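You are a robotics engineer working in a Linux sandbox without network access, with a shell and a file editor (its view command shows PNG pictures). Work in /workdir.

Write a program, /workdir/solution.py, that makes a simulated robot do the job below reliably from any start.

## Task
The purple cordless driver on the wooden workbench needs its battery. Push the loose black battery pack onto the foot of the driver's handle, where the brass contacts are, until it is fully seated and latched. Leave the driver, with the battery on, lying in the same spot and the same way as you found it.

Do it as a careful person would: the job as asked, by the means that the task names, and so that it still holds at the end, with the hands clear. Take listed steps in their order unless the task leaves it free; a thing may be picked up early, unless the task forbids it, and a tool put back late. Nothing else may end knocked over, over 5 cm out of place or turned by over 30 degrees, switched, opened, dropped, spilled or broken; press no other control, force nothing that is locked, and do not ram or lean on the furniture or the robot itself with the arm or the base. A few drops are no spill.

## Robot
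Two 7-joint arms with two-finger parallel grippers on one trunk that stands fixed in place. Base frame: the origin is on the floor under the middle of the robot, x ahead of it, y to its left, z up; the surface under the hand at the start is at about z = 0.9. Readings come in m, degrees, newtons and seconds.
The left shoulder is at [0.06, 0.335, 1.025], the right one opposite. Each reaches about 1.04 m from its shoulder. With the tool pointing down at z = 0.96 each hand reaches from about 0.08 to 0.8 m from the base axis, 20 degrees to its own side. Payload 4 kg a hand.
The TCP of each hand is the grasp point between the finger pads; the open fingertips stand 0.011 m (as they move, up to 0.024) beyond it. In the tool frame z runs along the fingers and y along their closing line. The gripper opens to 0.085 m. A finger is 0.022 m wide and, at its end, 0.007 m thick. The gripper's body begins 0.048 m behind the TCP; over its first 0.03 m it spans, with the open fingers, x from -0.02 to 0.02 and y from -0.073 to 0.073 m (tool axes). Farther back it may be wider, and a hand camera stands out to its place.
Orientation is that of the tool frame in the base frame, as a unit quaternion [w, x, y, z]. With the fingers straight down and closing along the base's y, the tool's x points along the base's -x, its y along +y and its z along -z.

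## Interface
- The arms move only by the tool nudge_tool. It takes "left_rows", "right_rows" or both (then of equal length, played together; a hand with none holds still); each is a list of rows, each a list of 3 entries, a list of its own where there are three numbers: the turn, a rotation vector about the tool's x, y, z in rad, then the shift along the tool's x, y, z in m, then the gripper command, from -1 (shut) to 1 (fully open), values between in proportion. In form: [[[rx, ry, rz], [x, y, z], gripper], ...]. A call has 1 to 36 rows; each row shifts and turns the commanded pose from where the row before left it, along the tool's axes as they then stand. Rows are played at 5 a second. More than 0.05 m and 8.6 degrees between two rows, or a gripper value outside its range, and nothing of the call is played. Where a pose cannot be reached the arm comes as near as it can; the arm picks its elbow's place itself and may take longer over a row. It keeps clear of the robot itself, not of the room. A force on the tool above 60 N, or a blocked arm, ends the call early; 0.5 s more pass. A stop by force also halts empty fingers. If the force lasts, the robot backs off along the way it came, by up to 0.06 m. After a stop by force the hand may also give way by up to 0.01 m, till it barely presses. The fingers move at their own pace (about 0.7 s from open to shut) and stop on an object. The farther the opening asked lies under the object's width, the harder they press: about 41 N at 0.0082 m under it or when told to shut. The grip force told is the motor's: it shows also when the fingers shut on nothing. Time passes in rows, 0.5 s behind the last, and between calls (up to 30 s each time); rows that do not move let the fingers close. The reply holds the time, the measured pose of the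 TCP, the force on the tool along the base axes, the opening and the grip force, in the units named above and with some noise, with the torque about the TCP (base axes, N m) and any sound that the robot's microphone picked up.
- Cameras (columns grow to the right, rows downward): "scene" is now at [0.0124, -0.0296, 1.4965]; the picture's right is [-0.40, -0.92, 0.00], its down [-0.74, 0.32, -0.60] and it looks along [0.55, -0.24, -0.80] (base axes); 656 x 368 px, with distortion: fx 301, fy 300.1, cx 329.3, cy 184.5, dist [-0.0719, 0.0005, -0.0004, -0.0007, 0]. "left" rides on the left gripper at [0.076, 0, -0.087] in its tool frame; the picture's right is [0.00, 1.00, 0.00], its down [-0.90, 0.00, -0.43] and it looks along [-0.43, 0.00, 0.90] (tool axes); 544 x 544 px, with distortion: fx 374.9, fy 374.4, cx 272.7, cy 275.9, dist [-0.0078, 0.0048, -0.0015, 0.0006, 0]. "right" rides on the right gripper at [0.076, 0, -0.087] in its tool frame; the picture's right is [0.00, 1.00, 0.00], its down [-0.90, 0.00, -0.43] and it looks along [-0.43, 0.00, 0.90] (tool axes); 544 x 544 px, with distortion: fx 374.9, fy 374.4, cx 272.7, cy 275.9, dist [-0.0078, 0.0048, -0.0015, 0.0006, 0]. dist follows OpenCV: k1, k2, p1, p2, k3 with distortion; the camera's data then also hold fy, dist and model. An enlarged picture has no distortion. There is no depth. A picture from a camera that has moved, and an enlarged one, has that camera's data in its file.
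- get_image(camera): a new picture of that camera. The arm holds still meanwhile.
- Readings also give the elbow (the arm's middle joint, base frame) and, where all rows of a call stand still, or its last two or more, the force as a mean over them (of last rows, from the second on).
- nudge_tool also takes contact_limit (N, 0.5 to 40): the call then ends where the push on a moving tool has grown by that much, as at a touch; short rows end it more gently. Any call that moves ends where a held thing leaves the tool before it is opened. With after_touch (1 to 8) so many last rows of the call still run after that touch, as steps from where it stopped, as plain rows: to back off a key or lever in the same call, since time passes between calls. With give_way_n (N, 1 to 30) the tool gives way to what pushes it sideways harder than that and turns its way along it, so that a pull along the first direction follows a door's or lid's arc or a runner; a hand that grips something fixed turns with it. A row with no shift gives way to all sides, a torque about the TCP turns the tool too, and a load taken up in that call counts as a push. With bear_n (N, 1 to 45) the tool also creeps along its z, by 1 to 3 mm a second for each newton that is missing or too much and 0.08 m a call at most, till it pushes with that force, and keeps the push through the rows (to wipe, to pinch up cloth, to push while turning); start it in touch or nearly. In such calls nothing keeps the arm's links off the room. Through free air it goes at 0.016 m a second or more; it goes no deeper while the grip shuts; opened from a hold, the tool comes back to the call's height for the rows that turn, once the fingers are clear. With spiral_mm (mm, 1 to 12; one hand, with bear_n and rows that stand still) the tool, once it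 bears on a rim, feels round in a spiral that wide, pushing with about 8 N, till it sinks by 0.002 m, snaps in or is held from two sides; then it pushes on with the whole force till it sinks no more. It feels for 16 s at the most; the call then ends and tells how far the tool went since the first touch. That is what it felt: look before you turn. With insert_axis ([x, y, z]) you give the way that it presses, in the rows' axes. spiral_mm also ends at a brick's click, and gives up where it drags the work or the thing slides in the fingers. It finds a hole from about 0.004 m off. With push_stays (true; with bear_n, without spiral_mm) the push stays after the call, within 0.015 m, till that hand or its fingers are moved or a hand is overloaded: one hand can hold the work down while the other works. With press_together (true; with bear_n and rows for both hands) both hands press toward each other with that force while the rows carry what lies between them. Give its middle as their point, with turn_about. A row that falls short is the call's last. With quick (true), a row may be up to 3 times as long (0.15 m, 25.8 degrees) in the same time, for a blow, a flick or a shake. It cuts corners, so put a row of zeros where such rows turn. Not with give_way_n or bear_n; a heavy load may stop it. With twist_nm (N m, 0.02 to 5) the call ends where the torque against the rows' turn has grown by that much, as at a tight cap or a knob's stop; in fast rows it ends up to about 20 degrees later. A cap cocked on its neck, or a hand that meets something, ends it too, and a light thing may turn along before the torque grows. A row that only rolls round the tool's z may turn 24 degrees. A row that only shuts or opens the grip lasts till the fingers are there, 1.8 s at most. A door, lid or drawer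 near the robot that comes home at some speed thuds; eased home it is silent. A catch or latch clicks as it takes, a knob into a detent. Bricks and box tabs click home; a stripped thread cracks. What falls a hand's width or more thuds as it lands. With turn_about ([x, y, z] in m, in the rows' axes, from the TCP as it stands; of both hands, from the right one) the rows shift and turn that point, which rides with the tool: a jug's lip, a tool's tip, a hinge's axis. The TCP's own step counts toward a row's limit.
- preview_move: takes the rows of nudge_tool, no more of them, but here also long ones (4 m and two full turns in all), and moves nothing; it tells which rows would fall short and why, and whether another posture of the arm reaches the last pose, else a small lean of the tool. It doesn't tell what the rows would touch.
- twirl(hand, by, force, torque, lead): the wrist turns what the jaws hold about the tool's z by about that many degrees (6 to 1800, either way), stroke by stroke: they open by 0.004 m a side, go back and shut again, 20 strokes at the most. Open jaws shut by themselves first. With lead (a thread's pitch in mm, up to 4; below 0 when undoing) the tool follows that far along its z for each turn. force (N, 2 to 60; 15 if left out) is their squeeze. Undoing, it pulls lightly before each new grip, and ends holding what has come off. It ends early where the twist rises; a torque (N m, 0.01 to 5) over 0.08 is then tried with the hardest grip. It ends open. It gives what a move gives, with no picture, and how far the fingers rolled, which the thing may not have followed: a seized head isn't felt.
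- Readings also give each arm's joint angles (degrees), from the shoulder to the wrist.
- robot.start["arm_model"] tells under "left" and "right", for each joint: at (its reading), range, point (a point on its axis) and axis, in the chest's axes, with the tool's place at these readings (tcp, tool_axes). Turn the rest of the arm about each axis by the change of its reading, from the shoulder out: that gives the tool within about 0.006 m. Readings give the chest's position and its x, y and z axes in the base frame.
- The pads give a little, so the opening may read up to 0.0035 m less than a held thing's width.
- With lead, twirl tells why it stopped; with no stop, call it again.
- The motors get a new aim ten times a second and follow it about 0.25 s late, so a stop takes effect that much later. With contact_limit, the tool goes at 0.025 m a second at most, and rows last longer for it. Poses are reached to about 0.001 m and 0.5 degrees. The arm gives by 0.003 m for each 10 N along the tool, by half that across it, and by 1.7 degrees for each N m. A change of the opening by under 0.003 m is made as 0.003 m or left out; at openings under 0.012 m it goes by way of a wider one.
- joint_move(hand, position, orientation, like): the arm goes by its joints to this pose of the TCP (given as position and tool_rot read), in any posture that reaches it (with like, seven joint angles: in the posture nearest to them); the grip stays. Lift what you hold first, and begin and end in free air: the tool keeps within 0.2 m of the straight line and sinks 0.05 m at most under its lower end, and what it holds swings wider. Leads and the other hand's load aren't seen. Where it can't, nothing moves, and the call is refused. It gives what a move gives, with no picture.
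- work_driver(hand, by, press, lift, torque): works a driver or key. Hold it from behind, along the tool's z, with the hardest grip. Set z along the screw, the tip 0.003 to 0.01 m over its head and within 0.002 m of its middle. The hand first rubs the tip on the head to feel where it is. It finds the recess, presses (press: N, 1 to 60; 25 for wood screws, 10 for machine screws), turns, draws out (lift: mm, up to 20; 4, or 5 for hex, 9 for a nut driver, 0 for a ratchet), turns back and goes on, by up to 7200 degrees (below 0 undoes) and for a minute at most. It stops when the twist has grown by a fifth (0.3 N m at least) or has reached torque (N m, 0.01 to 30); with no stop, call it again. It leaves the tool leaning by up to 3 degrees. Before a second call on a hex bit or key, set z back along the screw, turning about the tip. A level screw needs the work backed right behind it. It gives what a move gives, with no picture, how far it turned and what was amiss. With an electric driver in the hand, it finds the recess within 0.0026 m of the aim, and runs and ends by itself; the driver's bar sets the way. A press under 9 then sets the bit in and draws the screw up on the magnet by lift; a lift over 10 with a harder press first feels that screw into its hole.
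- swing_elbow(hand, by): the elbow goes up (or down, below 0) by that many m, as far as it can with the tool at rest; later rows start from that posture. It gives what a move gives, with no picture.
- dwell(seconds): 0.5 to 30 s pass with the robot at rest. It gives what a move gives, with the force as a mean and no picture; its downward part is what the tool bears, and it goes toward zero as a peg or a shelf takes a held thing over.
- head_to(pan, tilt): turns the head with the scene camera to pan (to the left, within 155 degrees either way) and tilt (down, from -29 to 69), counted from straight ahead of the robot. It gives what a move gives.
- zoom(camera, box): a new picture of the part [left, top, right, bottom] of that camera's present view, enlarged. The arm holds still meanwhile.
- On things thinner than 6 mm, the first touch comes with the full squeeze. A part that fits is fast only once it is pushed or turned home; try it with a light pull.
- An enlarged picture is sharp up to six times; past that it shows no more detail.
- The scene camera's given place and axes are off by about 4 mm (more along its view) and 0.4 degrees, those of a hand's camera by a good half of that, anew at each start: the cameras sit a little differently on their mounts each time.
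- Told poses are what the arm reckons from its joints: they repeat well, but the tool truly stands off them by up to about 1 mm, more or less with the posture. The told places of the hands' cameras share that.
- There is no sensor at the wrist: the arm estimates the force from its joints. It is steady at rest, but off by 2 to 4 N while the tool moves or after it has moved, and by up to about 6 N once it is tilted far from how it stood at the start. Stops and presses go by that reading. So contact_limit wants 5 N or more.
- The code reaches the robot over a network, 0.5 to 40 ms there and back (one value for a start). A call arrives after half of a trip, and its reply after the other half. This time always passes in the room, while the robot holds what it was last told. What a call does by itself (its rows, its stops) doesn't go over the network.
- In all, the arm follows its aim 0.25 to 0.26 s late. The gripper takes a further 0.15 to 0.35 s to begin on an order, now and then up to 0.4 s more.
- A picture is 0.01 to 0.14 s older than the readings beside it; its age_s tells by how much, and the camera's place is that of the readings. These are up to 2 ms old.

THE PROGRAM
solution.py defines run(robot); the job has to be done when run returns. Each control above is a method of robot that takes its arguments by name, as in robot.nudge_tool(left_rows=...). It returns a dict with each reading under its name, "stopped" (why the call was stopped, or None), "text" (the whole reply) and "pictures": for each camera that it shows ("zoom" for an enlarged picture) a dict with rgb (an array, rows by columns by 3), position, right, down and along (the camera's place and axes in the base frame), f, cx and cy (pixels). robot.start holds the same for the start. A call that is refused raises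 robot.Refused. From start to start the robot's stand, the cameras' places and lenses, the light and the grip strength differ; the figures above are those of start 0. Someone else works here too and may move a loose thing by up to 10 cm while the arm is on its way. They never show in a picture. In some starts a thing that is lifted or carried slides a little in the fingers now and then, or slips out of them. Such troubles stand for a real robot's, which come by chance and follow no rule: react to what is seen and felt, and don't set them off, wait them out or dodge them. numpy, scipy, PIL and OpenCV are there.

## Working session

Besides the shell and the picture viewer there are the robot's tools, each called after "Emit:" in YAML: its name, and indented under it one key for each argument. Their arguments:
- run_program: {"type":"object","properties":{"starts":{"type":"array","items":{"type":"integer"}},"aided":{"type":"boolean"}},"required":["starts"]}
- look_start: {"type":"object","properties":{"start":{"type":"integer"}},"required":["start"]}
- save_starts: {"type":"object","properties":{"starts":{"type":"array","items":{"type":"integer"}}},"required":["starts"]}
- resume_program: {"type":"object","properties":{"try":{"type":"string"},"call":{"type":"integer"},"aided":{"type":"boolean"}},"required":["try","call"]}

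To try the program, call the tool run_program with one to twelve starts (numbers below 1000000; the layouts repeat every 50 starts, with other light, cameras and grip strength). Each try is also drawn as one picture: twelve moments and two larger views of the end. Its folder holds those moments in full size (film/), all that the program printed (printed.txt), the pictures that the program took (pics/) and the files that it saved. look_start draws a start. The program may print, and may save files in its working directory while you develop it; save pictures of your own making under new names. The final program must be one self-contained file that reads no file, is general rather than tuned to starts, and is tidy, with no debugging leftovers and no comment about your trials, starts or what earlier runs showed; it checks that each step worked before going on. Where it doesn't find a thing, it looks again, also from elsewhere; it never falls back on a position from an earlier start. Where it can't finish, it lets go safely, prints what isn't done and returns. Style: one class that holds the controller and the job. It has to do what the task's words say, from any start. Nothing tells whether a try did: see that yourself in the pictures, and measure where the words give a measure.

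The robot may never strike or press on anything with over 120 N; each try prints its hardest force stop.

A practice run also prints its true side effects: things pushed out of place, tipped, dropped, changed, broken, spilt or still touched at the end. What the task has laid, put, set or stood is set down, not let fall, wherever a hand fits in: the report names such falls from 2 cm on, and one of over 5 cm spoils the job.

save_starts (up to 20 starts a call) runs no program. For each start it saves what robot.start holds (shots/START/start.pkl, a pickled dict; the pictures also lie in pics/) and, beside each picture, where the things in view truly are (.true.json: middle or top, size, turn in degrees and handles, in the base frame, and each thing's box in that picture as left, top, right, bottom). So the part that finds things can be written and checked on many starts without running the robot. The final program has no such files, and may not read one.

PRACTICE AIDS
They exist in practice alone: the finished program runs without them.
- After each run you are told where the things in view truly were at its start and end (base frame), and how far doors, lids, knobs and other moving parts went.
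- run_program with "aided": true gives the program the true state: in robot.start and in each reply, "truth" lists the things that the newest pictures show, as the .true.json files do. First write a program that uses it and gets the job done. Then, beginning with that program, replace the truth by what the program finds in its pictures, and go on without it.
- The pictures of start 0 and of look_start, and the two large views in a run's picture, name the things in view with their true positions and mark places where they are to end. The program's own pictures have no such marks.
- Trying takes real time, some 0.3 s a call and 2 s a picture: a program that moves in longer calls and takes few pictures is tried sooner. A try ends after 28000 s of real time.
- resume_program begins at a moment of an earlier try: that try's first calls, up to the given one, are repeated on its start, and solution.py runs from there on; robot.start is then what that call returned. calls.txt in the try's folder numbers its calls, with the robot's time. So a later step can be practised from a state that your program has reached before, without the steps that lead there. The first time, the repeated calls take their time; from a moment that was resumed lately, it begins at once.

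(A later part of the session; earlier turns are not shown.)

View /workdir/pics/a.png

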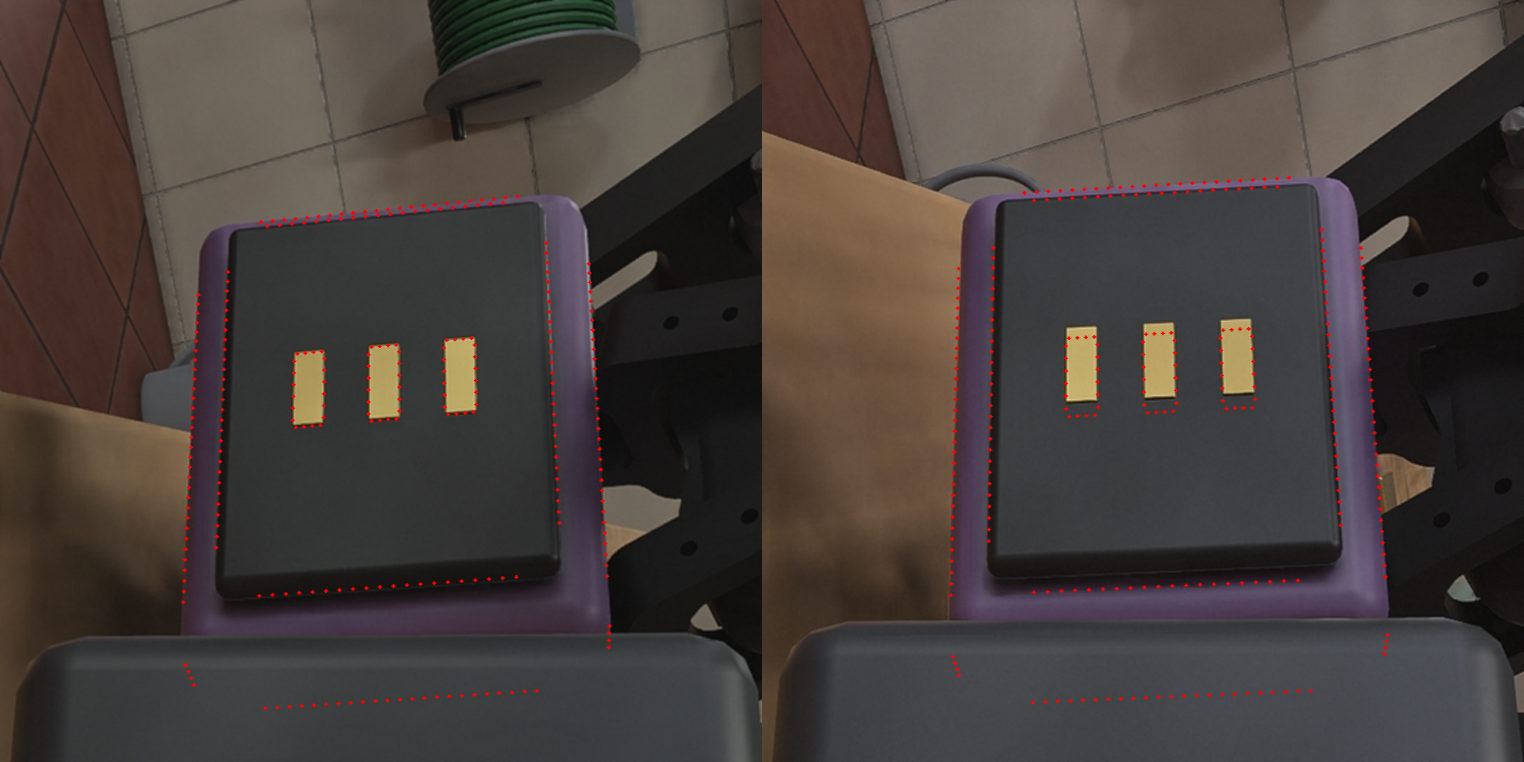

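```bash
cd /workdir && wc -l dev/*.py && cat dev/main.py | head -520
```

```text
  189 dev/aided1.py
   55 dev/base.py
   34 dev/bundle.py
   13 dev/cal1.py
   30 dev/cal2.py
   28 dev/cap.py
   41 dev/cap2.py
   28 dev/cap3.py
   24 dev/cap4.py
   29 dev/dbg.py
    2 dev/e1.py
   37 dev/exp_head.py
   53 dev/kin.py
  576 dev/main.py
   14 dev/meas.py
   16 dev/meas2.py
   11 dev/mont.py
   28 dev/ov.py
   24 dev/ov2.py
   14 dev/pk.py
   17 dev/scan.py
   16 dev/t_scene.py
  154 dev/vis.py
   61 dev/wrap.py
 1494 total
"""Pushes the battery pack onto the foot of the cordless driver.

The right hand fetches the pack. The left hand takes the driver by its handle and raises the foot a little,
while the driver's head stays on the bench. The right camera measures both the pack and the foot, the hands
press them together until the latch snaps, and the driver is laid back where it was.
"""
import itertools

import cv2
import numpy as np
from scipy.ndimage import gaussian_filter1d, map_coordinates
from scipy.optimize import least_squares
from scipy.spatial.transform import Rotation

UP = np.array([0.0, 0.0, 1.0])
BENCH_Z = 0.9
FULL_GAP = 0.085
ARM_REACH = 0.722

# A part is a rounded box: (colour, centre, size, radius of its edges).
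# The pack's axes: from its middle, x toward the release tabs, z out of the label.
PACK_SIZE = np.array([0.09, 0.06, 0.042])
LAMPS = [(-0.0148 + 0.0126 * k, -0.0143, 0.0219) for k in (-1, 0, 1)]
PACK = [("black", (0, 0, 0), PACK_SIZE, 0.0054)] + [("green", lamp, (0.0095, 0.0055, 0), 0) for lamp in LAMPS]

# The driver's axes: from the middle contact, x toward the chuck, z up the handle; y points down as it lies.
DRIVER_RADIUS = 0.028
HANDLE_WIDTH = 0.04
HEAD_AXIS = np.array([0.0, 0.0, 0.142])
TRIGGER = (0.0212, 0, 0.0957)
FOOT = [("purple", (0, 0, 0.0123), (0.075, 0.056, 0.016), 0.005),
        ("plate", (0, 0, 0.0018), (0.06, 0.044, 0.003), 0.0015)]
FOOT += [("brass", (0, 0.01 * k, 0), (0.0121, 0.0041, 0), 0) for k in (-1, 0, 1)]
DRIVER = [FOOT[0],
          ("black", (-0.008, 0, 0.067), (HANDLE_WIDTH, 0.029, 0.1), 0.0104),
          ("yellow", TRIGGER, (0.0154, 0.0147, 0.0233), 0.004),
          ("purple", (0.007, 0, HEAD_AXIS[2]), (0.17, 0.056, 0.056), DRIVER_RADIUS)]


class Trouble(Exception):
    """A step did not work."""


def unit(vector):
    return np.asarray(vector, float) / np.linalg.norm(vector)


def bearing(vector):
    return np.arctan2(vector[1], vector[0])


def pose_of(point, z, x):
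    """The pose at a point with the given z axis, and with its x axis as near to x as can be."""
    z = unit(z)
    x = unit(np.asarray(x, float) - z * np.dot(x, z))
    pose = np.eye(4)
    pose[:3] = np.column_stack([x, np.cross(z, x), z, point])
    return pose


def shift(vector):
    pose = np.eye(4)
    pose[:3, 3] = vector
    return pose


def turn(rotvec, about=(0.0, 0.0, 0.0)):
    pose = np.eye(4)
    pose[:3, :3] = Rotation.from_rotvec(rotvec).as_matrix()
    pose[:3, 3] = about - pose[:3, :3] @ about
    return pose


def inverse(pose):
    return np.linalg.inv(pose)


def place(pose, points):
    return np.asarray(points) @ pose[:3, :3].T + pose[:3, 3]


def between(a, b):
    """The shift and the rotation vector from pose a to pose b, in a's axes."""
    step = inverse(a) @ b
    return step[:3, 3], Rotation.from_matrix(step[:3, :3]).as_rotvec()


def close_to(a, b, distance, degrees):
    offset, rotvec = between(a, b)
    return np.linalg.norm(offset) < distance and np.linalg.norm(rotvec) < np.radians(degrees)


def lattice(xs, ys, zs):
    return np.array(list(itertools.product(xs, ys, zs)), float)


SEATED = pose_of((0, 0, -PACK_SIZE[2] / 2), (0, 0, -1), (-1, 0, 0))


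def project(picture, points):
    """The pixels of base-frame points in an enlarged picture."""
    rays = np.asarray(points) - picture["position"]
    scale = picture["f"] / np.maximum(rays @ picture["along"], 1e-3)
    return np.stack([scale * (rays @ picture["right"]) + picture["cx"],
                     scale * (rays @ picture["down"]) + picture["cy"]], axis=-1)


def on_plane(picture, pixel, point, normal):
    """Where a pixel's line of sight meets a plane."""
    ray = (picture["along"] * picture["f"] + picture["right"] * (pixel[0] - picture["cx"])
           + picture["down"] * (pixel[1] - picture["cy"]))
    return picture["position"] + ray * np.dot(point - picture["position"], normal) / np.dot(ray, normal)


def channels(picture):
    return cv2.GaussianBlur(picture["rgb"].astype(np.float32), (0, 0), 0.8).transpose(2, 0, 1)


def colour_masks(picture):
    r, g, b = channels(picture)
    level = np.maximum(np.maximum(r, g), b) + 12
    black = (r < 0.68 * np.percentile(r, 75)) & (np.abs(r - b) < 0.3 * level)
    purple = np.minimum(b - g, (r + b) / 2 - g) > 0.08 * level
    brass = (2 * g - r - b > 0.1 * level) & (r - b > 0.2 * level)
    return {"purple": purple, "not purple": ~purple, "black": black, "not black": ~black,
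            "brass": brass, "not brass": ~brass,
            "yellow": (2 * g - r - b > 0.25 * level) & (r > 0.85 * g),
            "green": (g - np.maximum(r, b) > 0.08 * level) & (g > 140)}


def contrast_maps(picture):
    """For each colour, a map that is higher on it than on what lies round it."""
    r, g, b = channels(picture)
    return {"purple": b - g + 0.1 * r, "green": g - 0.5 * (r + b), "brass": r - b,
            "yellow": g - b, "black": 0.4 * b - r, "plate": g - 2 * b}


def blobs(mask):
    """The middles of a mask's largest patches."""
    count, _, stats, middles = cv2.connectedComponentsWithStats(mask.astype(np.uint8))
    order = sorted(range(1, count), key=lambda k: -stats[k, cv2.CC_STAT_AREA])
    return [middles[k] for k in order[:25] if stats[k, cv2.CC_STAT_AREA] >= 3]


def likeness(picture, masks, poses, marks):
    """For each pose, how well the picture shows the marks: (colour, points in the thing's axes)."""
    height, width = picture["rgb"].shape[:2]
    score = np.ones(len(poses))
    for colour, points in marks:
        seen = np.einsum("nij,kj->nki", poses[:, :3, :3], np.asarray(points)) + poses[:, None, :3, 3]
        u, v = np.rint(project(picture, seen)).astype(int).transpose(2, 0, 1)
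        inside = (u >= 0) & (u < width) & (v >= 0) & (v < height)
        hits = masks[colour][np.clip(v, 0, height - 1), np.clip(u, 0, width - 1)]
        score *= np.where(inside, hits, 0.5).mean(axis=1)
    return score


def search(picture, lying, colour, anchors, marks):
    """Tries a lying thing at every turn round each patch of its telling colour. Returns the likeliest pose."""
    masks = colour_masks(picture)
    turned = np.array([turn(UP * angle) @ lying for angle in np.radians(np.arange(0, 360, 4))])
    best, best_score = None, 0.25
    for pixel, anchor in itertools.product(blobs(masks[colour]), anchors):
        spot = on_plane(picture, pixel, place(lying, anchor), UP)
        poses = turned.copy()
        poses[:, :3, 3] = spot - turned[:, :3, :3] @ anchor
        scores = likeness(picture, masks, poses, marks)
        if scores.max() > best_score:
            tied = np.flatnonzero(scores > scores.max() - 0.02)
            facing = poses[tied, :3, 0]
            best, best_score = poses[tied[np.argmax(facing @ facing.mean(axis=0))]], scores.max()
    return best


def outline(parts, eye):
    """Points on the parts' outlines as seen from eye, the outward and the running direction there, and the colour."""
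    rows = []
    for colour, centre, size, radius in parts:
        core = np.maximum(np.asarray(size) / 2 - radius, 0.0)
        for axis, side_i, side_j in itertools.product(np.flatnonzero(core > 1e-4), (-1, 1), (-1, 1)):
            along, across_i, across_j = np.roll(np.eye(3), -axis, axis=0) * [[1], [side_i], [side_j]]
            edge = centre + core * (across_i + across_j)
            sight = np.array([across_i, across_j]) @ (eye - edge)
            slant = np.arccos(min(1.0, radius / np.linalg.norm(sight)))
            for angle in np.arctan2(sight[1], sight[0]) + np.array([-slant, slant]):
                if np.cos(angle) > 0 and np.sin(angle) > 0:
                    outward = np.cos(angle) * across_i + np.sin(angle) * across_j
                    stations = np.linspace(-0.8, 0.8, max(4, int(core[axis] / 0.001))) * core[axis]
                    rows += [(edge + radius * outward + t * along, outward, along, colour) for t in stations]
    return [np.array(column) for column in zip(*rows)]


def find_edges(picture, maps, pose, parts, reach):
    """Looks across the expected outline, reach (m) to each side, for where the parts' colours end."""
    eye = place(inverse(pose), picture["position"])
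    points, outward, along, colours = outline(parts, eye)
    pixels = project(picture, place(pose, points))
    tangents = project(picture, place(pose, points + 1e-4 * along)) - pixels
    tangents /= np.linalg.norm(tangents, axis=1, keepdims=True) + 1e-12
    normals = tangents[:, ::-1] * [1, -1]
    outside = project(picture, place(pose, points + 1e-4 * outward)) - pixels
    normals *= np.sign(np.sum(normals * outside, axis=1, keepdims=True))
    scale = picture["f"] / np.linalg.norm(eye - points.mean(axis=0))
    half = int(max(3, reach * scale)) + 3
    offsets = np.arange(-half, half + 1)
    grid = (pixels[:, None, None] + offsets[:, None, None] * normals[:, None, None]
            + np.arange(-2, 3)[:, None] * tangents[:, None, None])
    drop = np.zeros((len(points), len(offsets)))
    for colour in set(colours):
        mine = colours == colour
        profile = map_coordinates(maps[colour], [grid[mine, ..., 1], grid[mine, ..., 0]], order=1, mode="nearest")
        drop[mine] = -gaussian_filter1d(profile.mean(axis=2), 1.0, axis=1, order=1)
    best = 2 + np.argmax(drop[:, 2:-2], axis=1)
    before, peak, after = (drop[np.arange(len(points)), best + k] for k in (-1, 0, 1))
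    found = offsets[best] + 0.5 * (after - before) / np.maximum(2 * peak - before - after, 1e-6)
    height, width = picture["rgb"].shape[:2]
    in_view = ((pixels > 3) & (pixels < [width - 4, height - 4])).all(axis=1)
    good = in_view & (peak > 1.2) & (peak >= before) & (peak >= after)
    return points[good], (pixels + found[:, None] * normals)[good], normals[good], scale, in_view.sum()


def fit_outline(picture, pose, parts, doubt, reaches, start=None):
    """Refines a pose that may be off by doubt (m along its axes, then degrees about them).

    Returns the pose and the share of the outline in view that the picture bears out."""
    maps = contrast_maps(picture)
    doubt = np.concatenate([doubt[:3], np.radians(doubt[3:])])
    state = np.zeros(6) if start is None else np.concatenate(between(pose, start)) / doubt

    def posed(values):
        return pose @ shift(values[:3] * doubt[:3]) @ turn(values[3:] * doubt[3:])

    def misses(values):
        return np.sum((project(picture, place(posed(values), points)) - pixels) * normals, axis=1)

    def costs(values):
        miss = misses(values) / max(0.6, 0.12 * reach * scale)
        return np.concatenate([np.sign(miss) * np.sqrt(np.log1p(miss * miss)), values])

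    for reach in reaches:
        points, pixels, normals, scale, in_view = find_edges(picture, maps, posed(state), parts, reach)
        if len(points) < 20:
            return pose, 0.0
        state = least_squares(costs, state, max_nfev=25).x
    return posed(state), np.sum(np.abs(misses(state)) < max(1.5, 0.0004 * scale)) / in_view


def find_pack(picture):
    """The pose of the pack where it lies label up on the bench, or None."""
    lying = shift(UP * (BENCH_Z + PACK_SIZE[2] / 2))
    marks = [("green", LAMPS),
             ("black", lattice((-0.037, 0.012, 0.025, 0.037), (-0.022, -0.003, 0.022), [0.021])),
             ("not black", np.vstack([lattice((-0.08, 0.08), (-0.02, 0, 0.02), [0]),
                                      lattice((-0.03, 0, 0.03), (-0.065, 0.065), [0])]))]
    pose = search(picture, lying, "green", LAMPS, marks)
    if pose is None:
        return None
    pose, share = fit_outline(picture, pose, PACK, (0.005, 0.005, 0.001, 0.05, 0.05, 5), (0.006, 0.003, 0.0015, 0.001))
    return pose if share > 0.4 else None


def find_driver(picture):
    """The pose of the driver where it lies on its side on the bench, or None."""
    lying = pose_of(UP * (BENCH_Z + DRIVER_RADIUS), (0, 1, 0), (1, 0, 0))
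    marks = [("purple", lattice((-0.04, -0.02, 0, 0.02, 0.04, 0.055), [-0.01], (0.13, 0.152))),
             ("purple", lattice((-0.025, -0.012, 0, 0.012, 0.025), [-0.026], [0.012])),
             ("black", lattice((-0.018, 0), [-0.012], (0.06, 0.08, 0.1))),
             ("not purple", lattice((-0.09, 0.1), [0], (0.03, 0.08, 0.142)))]
    pose = search(picture, lying, "yellow", [TRIGGER], marks)
    if pose is None:
        return None
    pose, share = fit_outline(picture, pose, DRIVER, (0.005, 0.001, 0.005, 0.05, 5, 0.05), (0.008, 0.004, 0.002, 0.001))
    return pose if share > 0.4 else None


def find_held_pack(picture, expected):
    """The pose of the pack between the fingers, where it may have slid or swung from the expected one, or None."""
    rows, columns = np.nonzero(colour_masks(picture)["green"])
    if len(rows) < 200:
        return None
    fits = []
    for swing in np.radians((0, -12, 12, -24, 24)):
        guess = expected @ turn((0, swing, 0))
        lamp = place(guess, LAMPS[1])
        guess = shift(on_plane(picture, (np.median(columns), np.median(rows)), lamp, guess[:3, 2]) - lamp) @ guess
        fits.append(fit_outline(picture, guess, PACK, (0.005, 0.003, 0.005, 1.5, 10, 1.5),
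                                (0.004, 0.003, 0.0015, 0.0008, 0.0005)))
        if fits[-1][1] > 0.6:
            break
    pose, share = max(fits, key=lambda fit: fit[1])
    return pose if share > 0.35 else None


def find_foot(picture, expected):
    """The pose of the held driver, measured on the sole of its foot, or None."""
    masks = colour_masks(picture)
    sole = expected[:3, 3]
    guesses = np.array([shift(on_plane(picture, pixel, sole, expected[:3, 2]) - sole) @ expected
                        for pixel in blobs(masks["brass"])])
    if not len(guesses):
        return None
    marks = [("brass", lattice((-0.004, 0, 0.004), (-0.01, 0, 0.01), [0])),
             ("not brass", lattice((-0.004, 0, 0.004), (-0.016, -0.005, 0.005, 0.016), [0]))]
    guess = guesses[np.argmax(likeness(picture, masks, guesses, marks))]
    pose, share = fit_outline(picture, guess, FOOT, (0.005, 0.005, 0.005, 5, 3, 2), (0.002, 0.0015, 0.0008, 0.0005))
    return pose if share > 0.6 else None


class BatteryJob:
    RAISE = np.radians(17)
    PARKED = {"left": (pose_of((0.42, 0.38, 1.15), -UP, (0, -1, 0)), [0, 10, 0, 80, 0, 90, 90]),
              "right": (pose_of((0.42, -0.4, 1.15), -UP, (0.3, 1, 0)), [0, 10, 0, 80, 0, 90, 70])}
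    PRESSING = [-48, 46, -40, 112, 102, -50, 45]

    def __init__(self, robot):
        self.robot = robot
        self.reply = robot.start
        self.aim = {hand: self.tool(hand) for hand in self.PARKED}
        self.grip = {hand: 1.0 for hand in self.PARKED}
        self.lenses = dict(robot.start["pictures"])
        self.mounts = {hand: inverse(self.tool(hand)) @ pose_of(lens["position"], lens["along"], lens["right"])
                       for hand, lens in self.lenses.items() if hand in self.PARKED}

    # Moving

    def tool(self, hand):
        w, x, y, z = self.reply[hand + "_tool_rot"]
        return shift(self.reply[hand + "_position"]) @ turn(Rotation.from_quat([x, y, z, w]).as_rotvec())

    def force(self, hand):
        return np.array(self.reply[hand + "_ft_force"])

    def gap(self, hand):
        return self.reply[hand + "_finger_gap"]

    def arm_line(self, hand, pose):
        """From the shoulder to the wrist, with the tool at this pose."""
        model = self.robot.start["arm_model"][hand]
        wrist = place(pose, (0, 0, -np.linalg.norm(np.subtract(model["tcp"], model["point"][5]))))
        return wrist - model["point"][1] - self.robot.start["chest position"]

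    def stretch(self, hand, pose):
        return np.linalg.norm(self.arm_line(hand, pose))

    def play(self, goals, step, **options):
        """Takes the hands' aims straight to their goals, step (m) a row. Returns whether all rows were played."""
        ways = {hand: between(self.aim[hand], goal) for hand, goal in goals.items()}
        count = max(max(np.linalg.norm(offset) / step, np.linalg.norm(rotvec) / min(0.14, 5 * step), 1)
                    for offset, rotvec in ways.values())
        count = int(np.ceil(count))
        for first in range(0, count, 36):
            rows = {hand + "_rows": [[(rotvec / count).tolist(),
                                      (turn(-rotvec * k / count)[:3, :3] @ offset / count).tolist(), self.grip[hand]]
                                     for k in range(first, min(first + 36, count))]
                    for hand, (offset, rotvec) in ways.items()}
            self.reply = self.robot.nudge_tool(**rows, **options)
            if self.reply["stopped"]:
                self.aim.update({hand: self.tool(hand) for hand in goals})
                return False
        self.aim.update(goals)
        return True

    def move(self, hand, goal, step=0.03, **options):
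        if not self.play({hand: goal}, step, **options) or not close_to(self.tool(hand), goal, 0.015, 5):
            self.aim[hand] = self.tool(hand)
            raise Trouble(f"the {hand} hand did not get where it should ({self.reply['stopped']})")

    def settle(self, hand, goal):
        """Corrects the aim until the measured pose is the goal."""
        for _ in range(6):
            self.wait()
            if close_to(self.tool(hand), goal, 0.0005, 0.35):
                return
            self.play({hand: self.aim[hand] @ inverse(self.tool(hand)) @ goal}, 0.005)

    def wait(self):
        self.reply = self.robot.dwell(seconds=0.5)

    def set_gap(self, hand, gap):
        self.grip[hand] = 2 * gap / FULL_GAP - 1
        self.reply = self.robot.nudge_tool(**{hand + "_rows": [[[0, 0, 0], [0, 0, 0], self.grip[hand]]]})

    def swing(self, hand, pose, posture):
        """Goes through free air to a pose, arriving in about the given posture."""
        x, y, z, w = Rotation.from_matrix(pose[:3, :3]).as_quat().tolist()
        try:
            self.reply = self.robot.joint_move(hand=hand, position=pose[:3, 3].tolist(),
                                               orientation=[w, x, y, z], like=posture)
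            self.aim[hand] = self.tool(hand)
        except self.robot.Refused as e:
            print("REFUSED", e)
            self.move(hand, pose)

    def park(self, hand):
        self.swing(hand, *self.PARKED[hand])

    # Looking

    def look(self, camera, point=None, radius=None):
        """An enlarged picture of what lies within radius of a point, or of the camera's whole view."""
        lens = dict(self.lenses[camera])
        if camera in self.mounts:
            self.wait()
            lens.update(zip(("right", "down", "along", "position"), (self.tool(camera) @ self.mounts[camera])[:3].T))
        size = np.array(lens["rgb"].shape[1::-1], float)
        middle, half = size / 2, size / 2
        if point is not None:
            wanted = lens["f"] * radius / np.dot(point - lens["position"], lens["along"])
            half = half * np.clip(wanted / half[1], 1 / 6, 1)
            middle = np.clip(project(lens, point), half, size - half)
        box = np.rint([*(middle - half), *(middle + half)]).astype(int).tolist()
        return self.robot.zoom(camera=camera, box=box)["pictures"]["zoom"]

    def survey(self, finder, name):
        """Searches the bench with the head camera."""
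        for x, y, radius in ((0.7, 0, 0.25), (0.6, -0.25, 0.2), (0.85, 0.2, 0.2), (0.45, -0.45, 0.2), (0.9, -0.15, 0.2)):
            spot = np.array([x, y, BENCH_Z])
            sight = spot - self.lenses["scene"]["position"]
            self.reply = self.robot.head_to(pan=float(np.degrees(np.arctan2(sight[1], sight[0]))),
                                            tilt=float(np.degrees(np.arcsin(-unit(sight)[2]))))
            self.wait()
            self.lenses["scene"] = self.robot.get_image(camera="scene")["pictures"]["scene"]
            pose = finder(self.look("scene", spot, radius))
            if pose is not None:
                return pose
        raise Trouble(f"the {name} is not to be seen")

    def approach(self, hand, finder, pose, grasp_for, stand_off):
        """Brings the open hand round a thing, following it with the hand's camera. Returns its pose and the grasp."""
        self.move(hand, shift(0.02 * UP) @ grasp_for(pose) @ shift((0, 0, -0.13)))
        for _ in range(6):
            seen = finder(self.look(hand))
            if seen is None:
                self.move(hand, shift(0.04 * UP) @ grasp_for(pose) @ shift((0, 0, -0.2)))
                seen = finder(self.look(hand))
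            if seen is None:
                break
            pose, grasp = seen, grasp_for(seen)
            ready = grasp @ shift((0, 0, -stand_off))
            if close_to(self.tool(hand), ready, 0.008, 4):
                self.move(hand, ready, 0.01)
                self.move(hand, grasp, 0.005, contact_limit=14)
                return pose, grasp
            self.move(hand, ready, 0.02, contact_limit=20)
        raise Trouble(f"the {hand} camera lost sight of what the hand was to take")

    # The job

    def pack_grasp(self, pack):
        """A grip across the pack's width, leaning as far as the arm's reach asks for."""
        for lean in np.radians(np.arange(45, 66, 2)):
            grasp = pack @ pose_of((-0.018, 0, 0.009), (np.sin(lean), 0, -np.cos(lean)), UP)
            if self.stretch("right", shift(0.07 * UP) @ grasp) < ARM_REACH:
                break
        return grasp

    def driver_grasp(self, driver):
        """A grip on the handle, between the foot and the trigger."""
        lean = np.radians(27)
        return driver @ pose_of((-0.008, -0.003, 0.057), (0, np.cos(lean), np.sin(lean)), (0, 0, 1))

    def within_reach(self, hand, pose):
        while self.stretch(hand, pose) > ARM_REACH - 0.005:
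            pose = shift(-0.002 * unit(self.arm_line(hand, pose) * [1, 1, 0])) @ pose
        return pose

    def holding_poses(self, driver):
        """The left tool's way to where it holds the driver for the push.

        The driver rolls about its head, so that a hand fits round the foot. Then it swings until the handle
        lies half across the arm, where two wrist joints share the push that one alone could not bear."""
        raised = self.within_reach("left", self.driver_grasp(driver @ turn((-self.RAISE, 0, 0), HEAD_AXIS)))
        swung = raised
        for _ in range(3):
            swing = bearing(self.arm_line("left", swung)) + np.radians(46) - bearing(driver[:3, 2])
            swung = self.within_reach("left", turn(UP * swing, raised[:3, 3]) @ raised)
        return [raised, swung]

    def held_pack(self):
        """Measures anew where the pack is in the right hand."""
        picture = self.look("right")
        pack = find_held_pack(picture, self.tool("right") @ self.pack_in_hand)
        if pack is None or not -0.007 < self.gap("right") - PACK_SIZE[1] < 0.012:
            raise Trouble("the pack is not in the hand")
        self.pack_in_hand = inverse(self.tool("right")) @ pack

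    def carry(self, pack, step=0.025, **options):
        self.move("right", pack @ inverse(self.pack_in_hand), step, **options)

    def fetch_pack(self, pack, driver):
        pack, _ = self.approach("right", find_pack, pack, self.pack_grasp, 0.07)
        self.set_gap("right", 0)
        self.pack_in_hand = inverse(self.tool("right")) @ pack
        self.held_pack()
        self.carry(shift(0.072 * UP) @ pack, 0.02)
        waiting = place(driver, (0.19, 0, 0.05))
        waiting[2] = pack[2, 3] + 0.09
        self.carry(pose_of(waiting, UP, -driver[:3, 0]))
        self.held_pack()

    def take_driver(self, driver):
        self.set_gap("left", 0.07)
        self.found_at, self.grasp = self.approach("left", find_driver, driver, self.driver_grasp, 0.07)
        self.set_gap("left", 0)
        if abs(self.gap("left") - HANDLE_WIDTH) > 0.005:
            raise Trouble("the driver's handle is not in the hand")
        self.driver_in_hand = inverse(self.tool("left")) @ self.found_at
        self.way = self.holding_poses(self.found_at)
        for goal in self.way:
            self.move("left", goal, 0.012)
        self.wait()

    def measure_foot(self):
        """Holds the pack beside the foot, where the right camera sees both, and returns the driver's pose."""
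        driver = self.tool("left") @ self.driver_in_hand
        eye = place(inverse(self.pack_in_hand), self.mounts["right"][:3, 3])
        hidden = eye[0] + (PACK_SIZE[0] / 2 - eye[0]) * (eye[2] + PACK_SIZE[2] / 2 + 0.015) / (eye[2] - PACK_SIZE[2] / 2)
        beside = driver @ shift((hidden + 0.035, 0, -0.015)) @ SEATED
        self.swing("right", shift(0.04 * UP + 0.02 * driver[:3, 0]) @ beside @ inverse(self.pack_in_hand), self.PRESSING)
        self.carry(beside)
```

```bash
cd /workdir && sed -n 520,580p dev/main.py && echo ------- && cat dev/wrap.py && echo ------ && cat dev/exp_head.py && echo ----- && cat dev/kin.py && echo ---- && cat dev/cap4.py && echo ---- && cat dev/ov2.py && cat dev/pk.py && cat dev/scan.py
```

```text
        self.carry(beside)
        self.held_pack()
        driver = find_foot(self.look("right", driver[:3, 3], 0.05), driver)
        if driver is None:
            raise Trouble("the foot is not to be seen")
        return driver

    def press(self, driver):
        """Presses the pack and the foot together until the latch snaps."""
        axis = driver[:3, 2]
        rest = dict(self.aim)
        unloaded = self.force("right")
        snapped = False
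        for depth in np.arange(0.004, 0.075, 0.0025):
            goals = {"right": shift(depth * axis) @ rest["right"],
                     "left": shift(-0.4 * (depth - 0.003) * axis) @ rest["left"]}
            if not self.play(goals, 0.005):
                break
            push = np.dot(unloaded - self.force("right"), axis)
            snapped = "snap" in self.reply["text"]
            if snapped or push > 54:
                break
        self.play({"right": shift(0.003 * axis) @ rest["right"], "left": rest["left"]}, 0.006)
        return snapped

    def mate(self):
        driver = self.measure_foot()
        self.carry(driver @ shift((0, 0, -0.015)) @ SEATED, 0.02)
        self.held_pack()
        poised = driver @ shift((0, 0, -0.003)) @ SEATED
        self.carry(poised, 0.006)
        self.settle("right", poised @ inverse(self.pack_in_hand))
        if not self.press(driver):
            raise Trouble("the pack did not latch")

    def lay_down(self):
        self.set_gap("right", 0.074)
        self.move("right", self.aim["right"] @ shift((0, 0, -0.09)), 0.015)
        self.move("right", shift(0.1 * UP) @ self.aim["right"] @ shift((0, 0, -0.05)))
        self.move("left", self.way[0], 0.012)
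        self.move("left", shift(0.001 * UP) @ self.grasp, 0.006)
        self.set_gap("left", 0.065)
        self.move("left", self.grasp @ shift((0, 0, -0.14)), 0.02)

    def run(self):
        self.park("left")
        self.park("right")
        driver = self.survey(find_driver, "driver")
        pack = self.survey(find_pack, "pack")
        self.fetch_pack(pack, driver)
        self.take_driver(driver)
        self.mate()
        self.lay_down()


def run(robot):
    BatteryJob(robot).run()
-------


import pickle as _pickle, traceback as _tb, time as _time
_log = open("log.txt", "w")
def LOG(*a):
    print(*a, file=_log, flush=True)
np.set_printoptions(precision=4, suppress=True, linewidth=200)
class _Spy:
    def __init__(s, robot):
        s._r = robot; s.start = robot.start; s.Refused = robot.Refused; s.n = 0; s.last = robot.start
    def __getattr__(s, name):
        def call(**kw):
            s.n += 1
            o = getattr(s._r, name)(**kw)
            if name == "zoom":
                _pickle.dump(dict(pic=o["pictures"]["zoom"], truth=o.get("truth"), cam=kw["camera"],
                                  last={k: v for k, v in s.last.items() if k not in ("pictures", "truth")}), open("z%03d.pkl" % s.n, "wb"))
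                LOG("  #%d zoom" % s.n, kw["camera"], [(t["name"][:3], t["centre"], t["yaw"], t["tilt"]) for t in o.get("truth", []) if t["name"] in ("battery pack", "cordless driver")])
            elif name in ("nudge_tool", "joint_move", "swing_elbow"):
                hs = [h for h in ("left", "right") if h + "_rows" in kw or kw.get("hand") == h]
                ex = [l for l in o["text"].split("\n") if not l.startswith(("time_s", "left", "right", "chest", "head"))]
                LOG("#%d %.1f" % (s.n, o["time_s"]), *["%s %s g%.1f F%s q%s" % (h[0], o[h + "_position"], 1000 * o[h + "_finger_gap"], np.round(o[h + "_ft_force"]).astype(int).tolist(), np.round(o[h + "_joint angles"]).astype(int).tolist() if len(hs) == 1 else "") for h in hs], o["stopped"] or "", ex or "")
            if "leant" in o.get("text", ""): print("LEANT", s.n, [l for l in o["text"].split("\n") if "leant" in l])
            if "left_position" in o: s.last = o
            return o
        return call
def _trace(name):
    f = globals()[name]
    def g(*a, **k):
        r = f(*a, **k)
        if name == "fit_outline":
            d = between(a[1], r[0]); LOG("      fit %.2f" % r[1], (d[0] * 1000).round(1), np.degrees(d[1]).round(1))
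        else:
            LOG("    " + name, None if r is None else (r[:3, 3], round(float(np.degrees(np.arctan2(r[1, 0], r[0, 0]))), 1)))
        return r
    globals()[name] = g
for _n in ("fit_outline", "find_pack", "find_driver", "find_held_pack", "find_foot"):
    _trace(_n)
_press = BatteryJob.press
def _p(self, *a, **k):
    f0 = self.force("right"); play = self.play; axis = a[0][:3, 2]; hist = []
    def pl(*b, **c):
        r = play(*b, **c); hist.append((round(float(np.dot(f0 - self.force("right"), axis)), 1), "snap" in self.reply["text"])); return r
    self.play = pl
    try: r = _press(self, *a, **k)
    finally: del self.play
    i = [j for j, h in enumerate(hist) if h[1]]
    msg = "PRESS %s force %s" % (r, [h[0] for h in hist[max(0, i[0] - 1):i[0] + 1]] if i else max(h[0] for h in hist))
    print(msg); LOG(msg); return r
BatteryJob.press = _p
_held = BatteryJob.held_pack
def _h(self, *a, **k):
    b = self.pack_in_hand; r = _held(self, *a, **k); d = between(b, self.pack_in_hand)
    LOG("    SLID", (d[0] * 1000).round(1), np.degrees(d[1]).round(1)); return r
BatteryJob.held_pack = _h
_run = run
def run(robot):
    try:
        _run(_Spy(robot))
    except Exception:
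        LOG(_tb.format_exc()); print(_tb.format_exc().strip().split("\n")[-1])
------

np.set_printoptions(precision=3, suppress=True, linewidth=200)
class X(BatteryJob):
    def __init__(s, robot):
        s.robot = robot; s.reply = robot.dwell(seconds=0.5)
        s.aim = {h: s.tool(h) for h in s.PARKED}
        s.grip = {h: (-1.0 if s.reply[h + "_grip_force"] > 10 else min(1, 2 * s.gap(h) / FULL_GAP - 1)) for h in s.aim}
    def arm_line(s, hand, pose):
        return place(pose, (0, 0, -0.3095)) - np.array([0.06, 0.335 if hand == "left" else -0.335, 1.025])
    def swivel(s, hand="right"):
        n = unit(s.arm_line(hand, s.tool(hand))); e = s.reply[hand + "_elbow"] - np.array([0.06, 0.335 if hand == "left" else -0.335, 1.025])
        u = unit(UP - n * n[2]); v = np.cross(u, n)
        return np.degrees(np.arctan2(e @ v, e @ u)), np.hypot(e @ v, e @ u) * u[2]
    def show(s, tag, hand="right"):
        print(tag, "t%.1f" % s.reply["time_s"], s.tool(hand)[:3, 3], np.round(s.reply[hand + "_joint angles"]).astype(int).tolist(), "sw %.0f" % s.swivel(hand)[0], (s.reply["stopped"] or "")[:60])
    def seg(s, tag, goal, n=4, hand="right"):
        a = s.aim[hand]; o, r = between(a, goal)
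        for k in range(1, n + 1):
            s.play({hand: a @ shift(o * k / n) @ turn(r * k / n)}, 0.025); s.show(tag, hand)
    def swing(s, phi):
        now, r = s.swivel()
        s.reply = s.robot.swing_elbow(hand="right", by=float(r * (np.cos(np.radians(phi)) - np.cos(np.radians(now))))); s.show("swing")
        print([l for l in s.reply["text"].split("\n") if not l.startswith(("time_s", "left", "right", "chest", "head"))])
    def eyes(s):
        s.lenses = {h: s.robot.get_image(camera=h)["pictures"][h] for h in s.PARKED}
        s.mounts = {hand: inverse(s.tool(hand)) @ pose_of(lens["position"], lens["along"], lens["right"]) for hand, lens in s.lenses.items()}
    def push_to(s, axis, force):
        rest = dict(s.aim); f0 = s.force("right"); first = None
        for depth in np.arange(0.004, 0.075, 0.004):
            if not s.play({"right": shift(depth * axis) @ rest["right"], "left": shift(-0.4 * (depth - 0.003) * axis) @ rest["left"]}, 0.005): break
            push = np.dot(f0 - s.force("right"), axis)
            if first is None and push > 6: first = inverse(s.tool("left")) @ s.tool("right")
            snapped = "snap" in s.reply["text"]
            if snapped or push > force: break
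        last = inverse(s.tool("left")) @ s.tool("right")
        s.play(rest if not snapped else {"right": shift(0.003 * axis) @ rest["right"], "left": rest["left"]}, 0.006)
        return snapped, push, first, last
-----
import numpy as np, pickle
from scipy.spatial.transform import Rotation as Rot
from scipy.optimize import least_squares
def unit(v):
    v=np.asarray(v,float); return v/np.linalg.norm(v)
def frame(z,x):
    z=unit(z); x=np.asarray(x,float); x=unit(x-z*(x@z)); return np.column_stack([x,np.cross(z,x),z])
def rot(a,t):
    K=np.array([[0,-a[2],a[1]],[a[2],0,-a[0]],[-a[1],a[0],0]]); return np.eye(3)+np.sin(t)*K+(1-np.cos(t))*K@K
class Arm:
    def __init__(s,start,h):
        m=start['arm_model'][h]; c=np.array(start['chest position'])
        s.at=np.radians(m['at']); s.lim=np.radians(m['range']); s.pt=np.array(m['point'])+c; s.ax=np.array([unit(a) for a in m['axis']])
        s.tcp=np.array(m['tcp'])+c; s.R=np.array(m['tool_axes']).T
    def fk(s,q):
        R=np.eye(3); t=np.zeros(3); P=[];A=[]
        for i in range(7):
            P.append(R@s.pt[i]+t); A.append(R@s.ax[i])
            Ri=rot(s.ax[i],q[i]-s.at[i]); t=t+R@(s.pt[i]-Ri@s.pt[i]); R=R@Ri
        return R@s.tcp+t,R@s.R,np.array(P),np.array(A)
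    def ik(s,p,R,q0,it=80):
        q=np.array(q0,float)
        for k in range(it):
            pc,Rc,P,A=s.fk(q)
            e=np.r_[p-pc,0.3*Rot.from_matrix(R@Rc.T).as_rotvec()]
            if np.linalg.norm(e)<1e-4: return q
            J=np.vstack([np.cross(A,pc-P).T,0.3*A.T])
            dq=J.T@np.linalg.solve(J@J.T+1e-4*np.eye(6),e)
            q=np.clip(q+dq*min(1,0.4/np.abs(dq).max()),s.lim[:,0],s.lim[:,1])
        return None
    def sols(s,p,R,n=30,seed=0):
        rng=np.random.default_rng(seed); out=[]
        for i in range(n):
            q0=s.at+rng.normal(size=7)*np.radians([30,20,40,20,50,30,0]); q0[6]=rng.uniform(-3,3)
            q=s.ik(p,R,np.clip(q0,s.lim[:,0],s.lim[:,1]))
            if q is not None: out.append(q)
        return out
if __name__=='__main__':
    np.set_printoptions(precision=3,suppress=True,linewidth=150)
    st=pickle.load(open('shots/0/start.pkl','rb'))
    X=unit([-1,-1,0]); Z=unit([1,-1,0]); dn=np.array([0,0,-1.])
    for h in ('left','right'):
        a=Arm(st,h)
        print(h,np.linalg.norm(np.diff(np.vstack([a.pt,a.tcp]),axis=0),axis=1))
        print(a.fk(np.zeros(7)))
        for B in ([0.813,0.106,0.925],[0.884,0.106,0.925],[0.813,0.035,0.925],[0.884,0.035,0.925]):
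            for t in (0,15,30,45,60,70):
                z=dn*np.cos(np.radians(t))-X*np.sin(np.radians(t))
                R=frame(z,-X+[0,0,1])
                w=np.array(B)-0.3095*z
                print(h,B,t,np.linalg.norm(w-a.pt[1]).round(3),end=' ')
                s=a.sols(np.array(B),R,6)
                print(np.degrees(s[0]).round(0) if s else None)
----
import sys; sys.path.insert(0,'dev')
from cap3 import *
def vise_gap(q,c):
    p,Rm,P,A=R.fk(q); V=np.array([c[0]-0.603,c[1]-0.48,1.0])
    s=np.linspace(0,1,30)[:,None]; pts=P[1]+s*(P[3]-P[1])
    loc=(pts-V)@np.array([[.707,-.707,0],[.707,.707,0],[0,0,1]])
    return np.linalg.norm(np.maximum(np.c_[abs(loc[:,0])-0.09,abs(loc[:,1])-0.11,loc[:,2]-0.06],0),axis=1).min()-0.046
for q,c in (([-55,68,-79,102,-18,21,168],(0.663,-0.08)),([-58,67,-80,118,17,0,107],(0.663,-0.08)),([-49,73,-83,107,-5,8,158],(0.663,-0.08)),([-62,78,-80,124,33,-3,128],(0.592,-0.08)),([-74,62,-99,133,26,-1,116],(0.592,-0.08))):
    print(q,'%.3f'%vise_gap(np.radians(q),c))
corners=M.lattice((-0.045,0.045),(-0.03,0.03),(-0.021,0.021))
for c in ((0.592,-0.08),(0.663,-0.08),(0.663,-0.15),(0.592,-0.15)):
    D=driver_at(*c); D2=swung(D)
    w=M.place(D,(0.19,0,0.05)); w[2]=0.993
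    q0=swivel_ik(R,M.pose_of(w,UP,(1,1,0))@G,-62,[-50,29,-68,124,-30,4,69])
    print(c,np.degrees(q0).round(0),w)
    for phi in (-25,-35,-45):
        Tm=M.shift(0.04*UP)@D2@M.shift((0.15,0,-0.025))@M.SEATED@G
        q1=swivel_ik(R,Tm,phi,[-35,57,-48,115,60,-42,90])
        path=[]
        for t in np.linspace(0,1,6):
            p,Rm,_,_=R.fk(q0+t*(q1-q0)); T=np.eye(4); T[:3,:3]=Rm; T[:3,3]=p
            pk=T@M.inverse(G); path.append(np.r_[pk[:2,3],M.place(pk,corners)[:,2].min()])
        q2=swivel_ik(R,D2@M.shift((0.13,0,-0.015))@M.SEATED@G,phi,np.degrees(q1))
        print('  ',phi,np.degrees(q1).round(0),np.array(path).round(2).tolist(),'vise %.3f'%vise_gap(q2,c))
----
import sys; sys.path.insert(0,'dev')
from ov import *
ims=[]
fit=M.fit_outline; last={}
def f(*a,**k):
    r=fit(*a,**k); last['s']=r[1]; return r
M.fit_outline=f
for run in sorted(glob.glob('runs/01[2347]_start*')):
    n=foot_call(run)
    if not n: continue
    d=pickle.load(open('%s/z%03d.pkl'%(run,n),'rb')); pic=d['pic']
    line=[l for l in open(run+'/log.txt') if 'find_foot' in l][0]; on=np.array(eval(line[line.index('['):line.index(']')+1]))
    T=tool(d['last'],'left'); 
    if run<'runs/014': exp=M.pose_of(T[:3,3]+[-0.033,0.045,0.012],(0.686,-0.686,-0.242),(-1,-1,0))
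    else: exp=T@M.inverse(GR)
    a=M.find_foot(pic,exp)
    tr=[(t['yaw'],t['tilt']) for t in d['truth'] if 'cordless' in t['name']]
    if a is None: print(run,'None',last); continue
    print(run,'%.2f'%last['s'],'online off',((on-a[:3,3])@a[:3,:3]*1000).round(1),'yaw %.1f roll %.1f pitch %.1f'%(np.degrees(M.bearing(a[:3,0])),90+np.degrees(np.arcsin(a[2,2])),np.degrees(np.arcsin(a[2,0]))),tr)
    if run in('runs/017_start12','runs/013_start10'):
        d=pickle.load(open('%s/z%03d.pkl'%(run,n+4),'rb')); pic=d['pic']; lam=np.radians(48)
        p=M.find_held_pack(pic,tool(d['last'],'right')@M.inverse(M.pose_of((-0.018,0,0.009),(np.sin(lam),0,-np.cos(lam)),M.UP)))
        ims.append(draw(pic,p,M.PACK,1.4))
cv2.imwrite('pics/a.png',np.hstack(ims))
import sys,pickle,cv2,numpy as np
out,cols,w=sys.argv[1],int(sys.argv[2]),int(sys.argv[3])
def ld(f):
    if f.endswith('.png'): return cv2.imread(f)
    d=pickle.load(open(f,'rb')); d=d.get('pic',d); return d['rgb'][...,::-1]
ims=[ld(f) for f in sys.argv[4:]]
ims=[cv2.resize(i,(w,int(i.shape[0]*w/i.shape[1])),interpolation=cv2.INTER_AREA) for i in ims]
rows=[]
for k in range(0,len(ims),cols):
    r=ims[k:k+cols]; h=max(i.shape[0] for i in r)
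    r=[np.pad(i,((0,h-i.shape[0]),(0,0),(0,0))) for i in r]
    r+= [np.zeros((h,w,3),np.uint8)]*(cols-len(r))
    rows.append(np.hstack(r))
cv2.imwrite(out,np.vstack(rows))
def run(robot):
    j = X(robot); j.eyes()
    lam = np.radians(50)
    j.pack_in_hand = inverse(pose_of((-0.018, 0, 0.009), (np.sin(lam), 0, -np.cos(lam)), UP)); j.held_pack()
    P = j.tool("right") @ j.pack_in_hand; D = P @ inverse(SEATED); axis = D[:3, 2]
    rel0 = inverse(j.tool("left")) @ D
    def rel(T):
        o, r = between(rel0, T @ j.pack_in_hand @ inverse(SEATED)); return np.r_[o * 1000, np.degrees(r)].round(1)
    for series in SERIES:
        for v in series:
            v = np.array(v, float); back = 0.04 * np.abs(np.radians(v[3:5])).sum()
            goal = j.tool("left") @ rel0 @ shift(v[:3] / 1000 - [0, 0, back]) @ turn(np.radians(v[3:])) @ SEATED @ inverse(j.pack_in_hand)
            j.play({"right": j.aim["right"] @ inverse(j.tool("right")) @ goal}, 0.005); j.settle("right", goal)
            at = rel(inverse(j.tool("left")) @ j.tool("right"))
            snapped, push, first, last = j.push_to(axis, FORCE)
            print(v.tolist(), "poised", at, "end", rel(last), "%.0f N" % push, "SNAP" if snapped else "")
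            if snapped: return
```

```bash
cd /workdir && ls && ls runs && ls runs/021* | head -50; nproc
```

```text
dev
pics
runs
shots
solution.py
start0
002_start1
004_start0
005_start3
006_start3
007_start0
008_start0
009_start0
010_start0
010_start1
010_start2
010_start3
010_start4
011_start1
011_start2
012_start1
012_start2
013_start10
013_start11
013_start2
013_start3
013_start4
013_start5
013_start6
013_start7
013_start8
013_start9
014_start10
014_start3
014_start6
015_start6
016_start6
017_start11
017_start12
017_start6
017_start8
018_start12
019_start12
020_start12
021_start12
calls.txt
film
film.png
pics
printed.txt
solution.py
2
```

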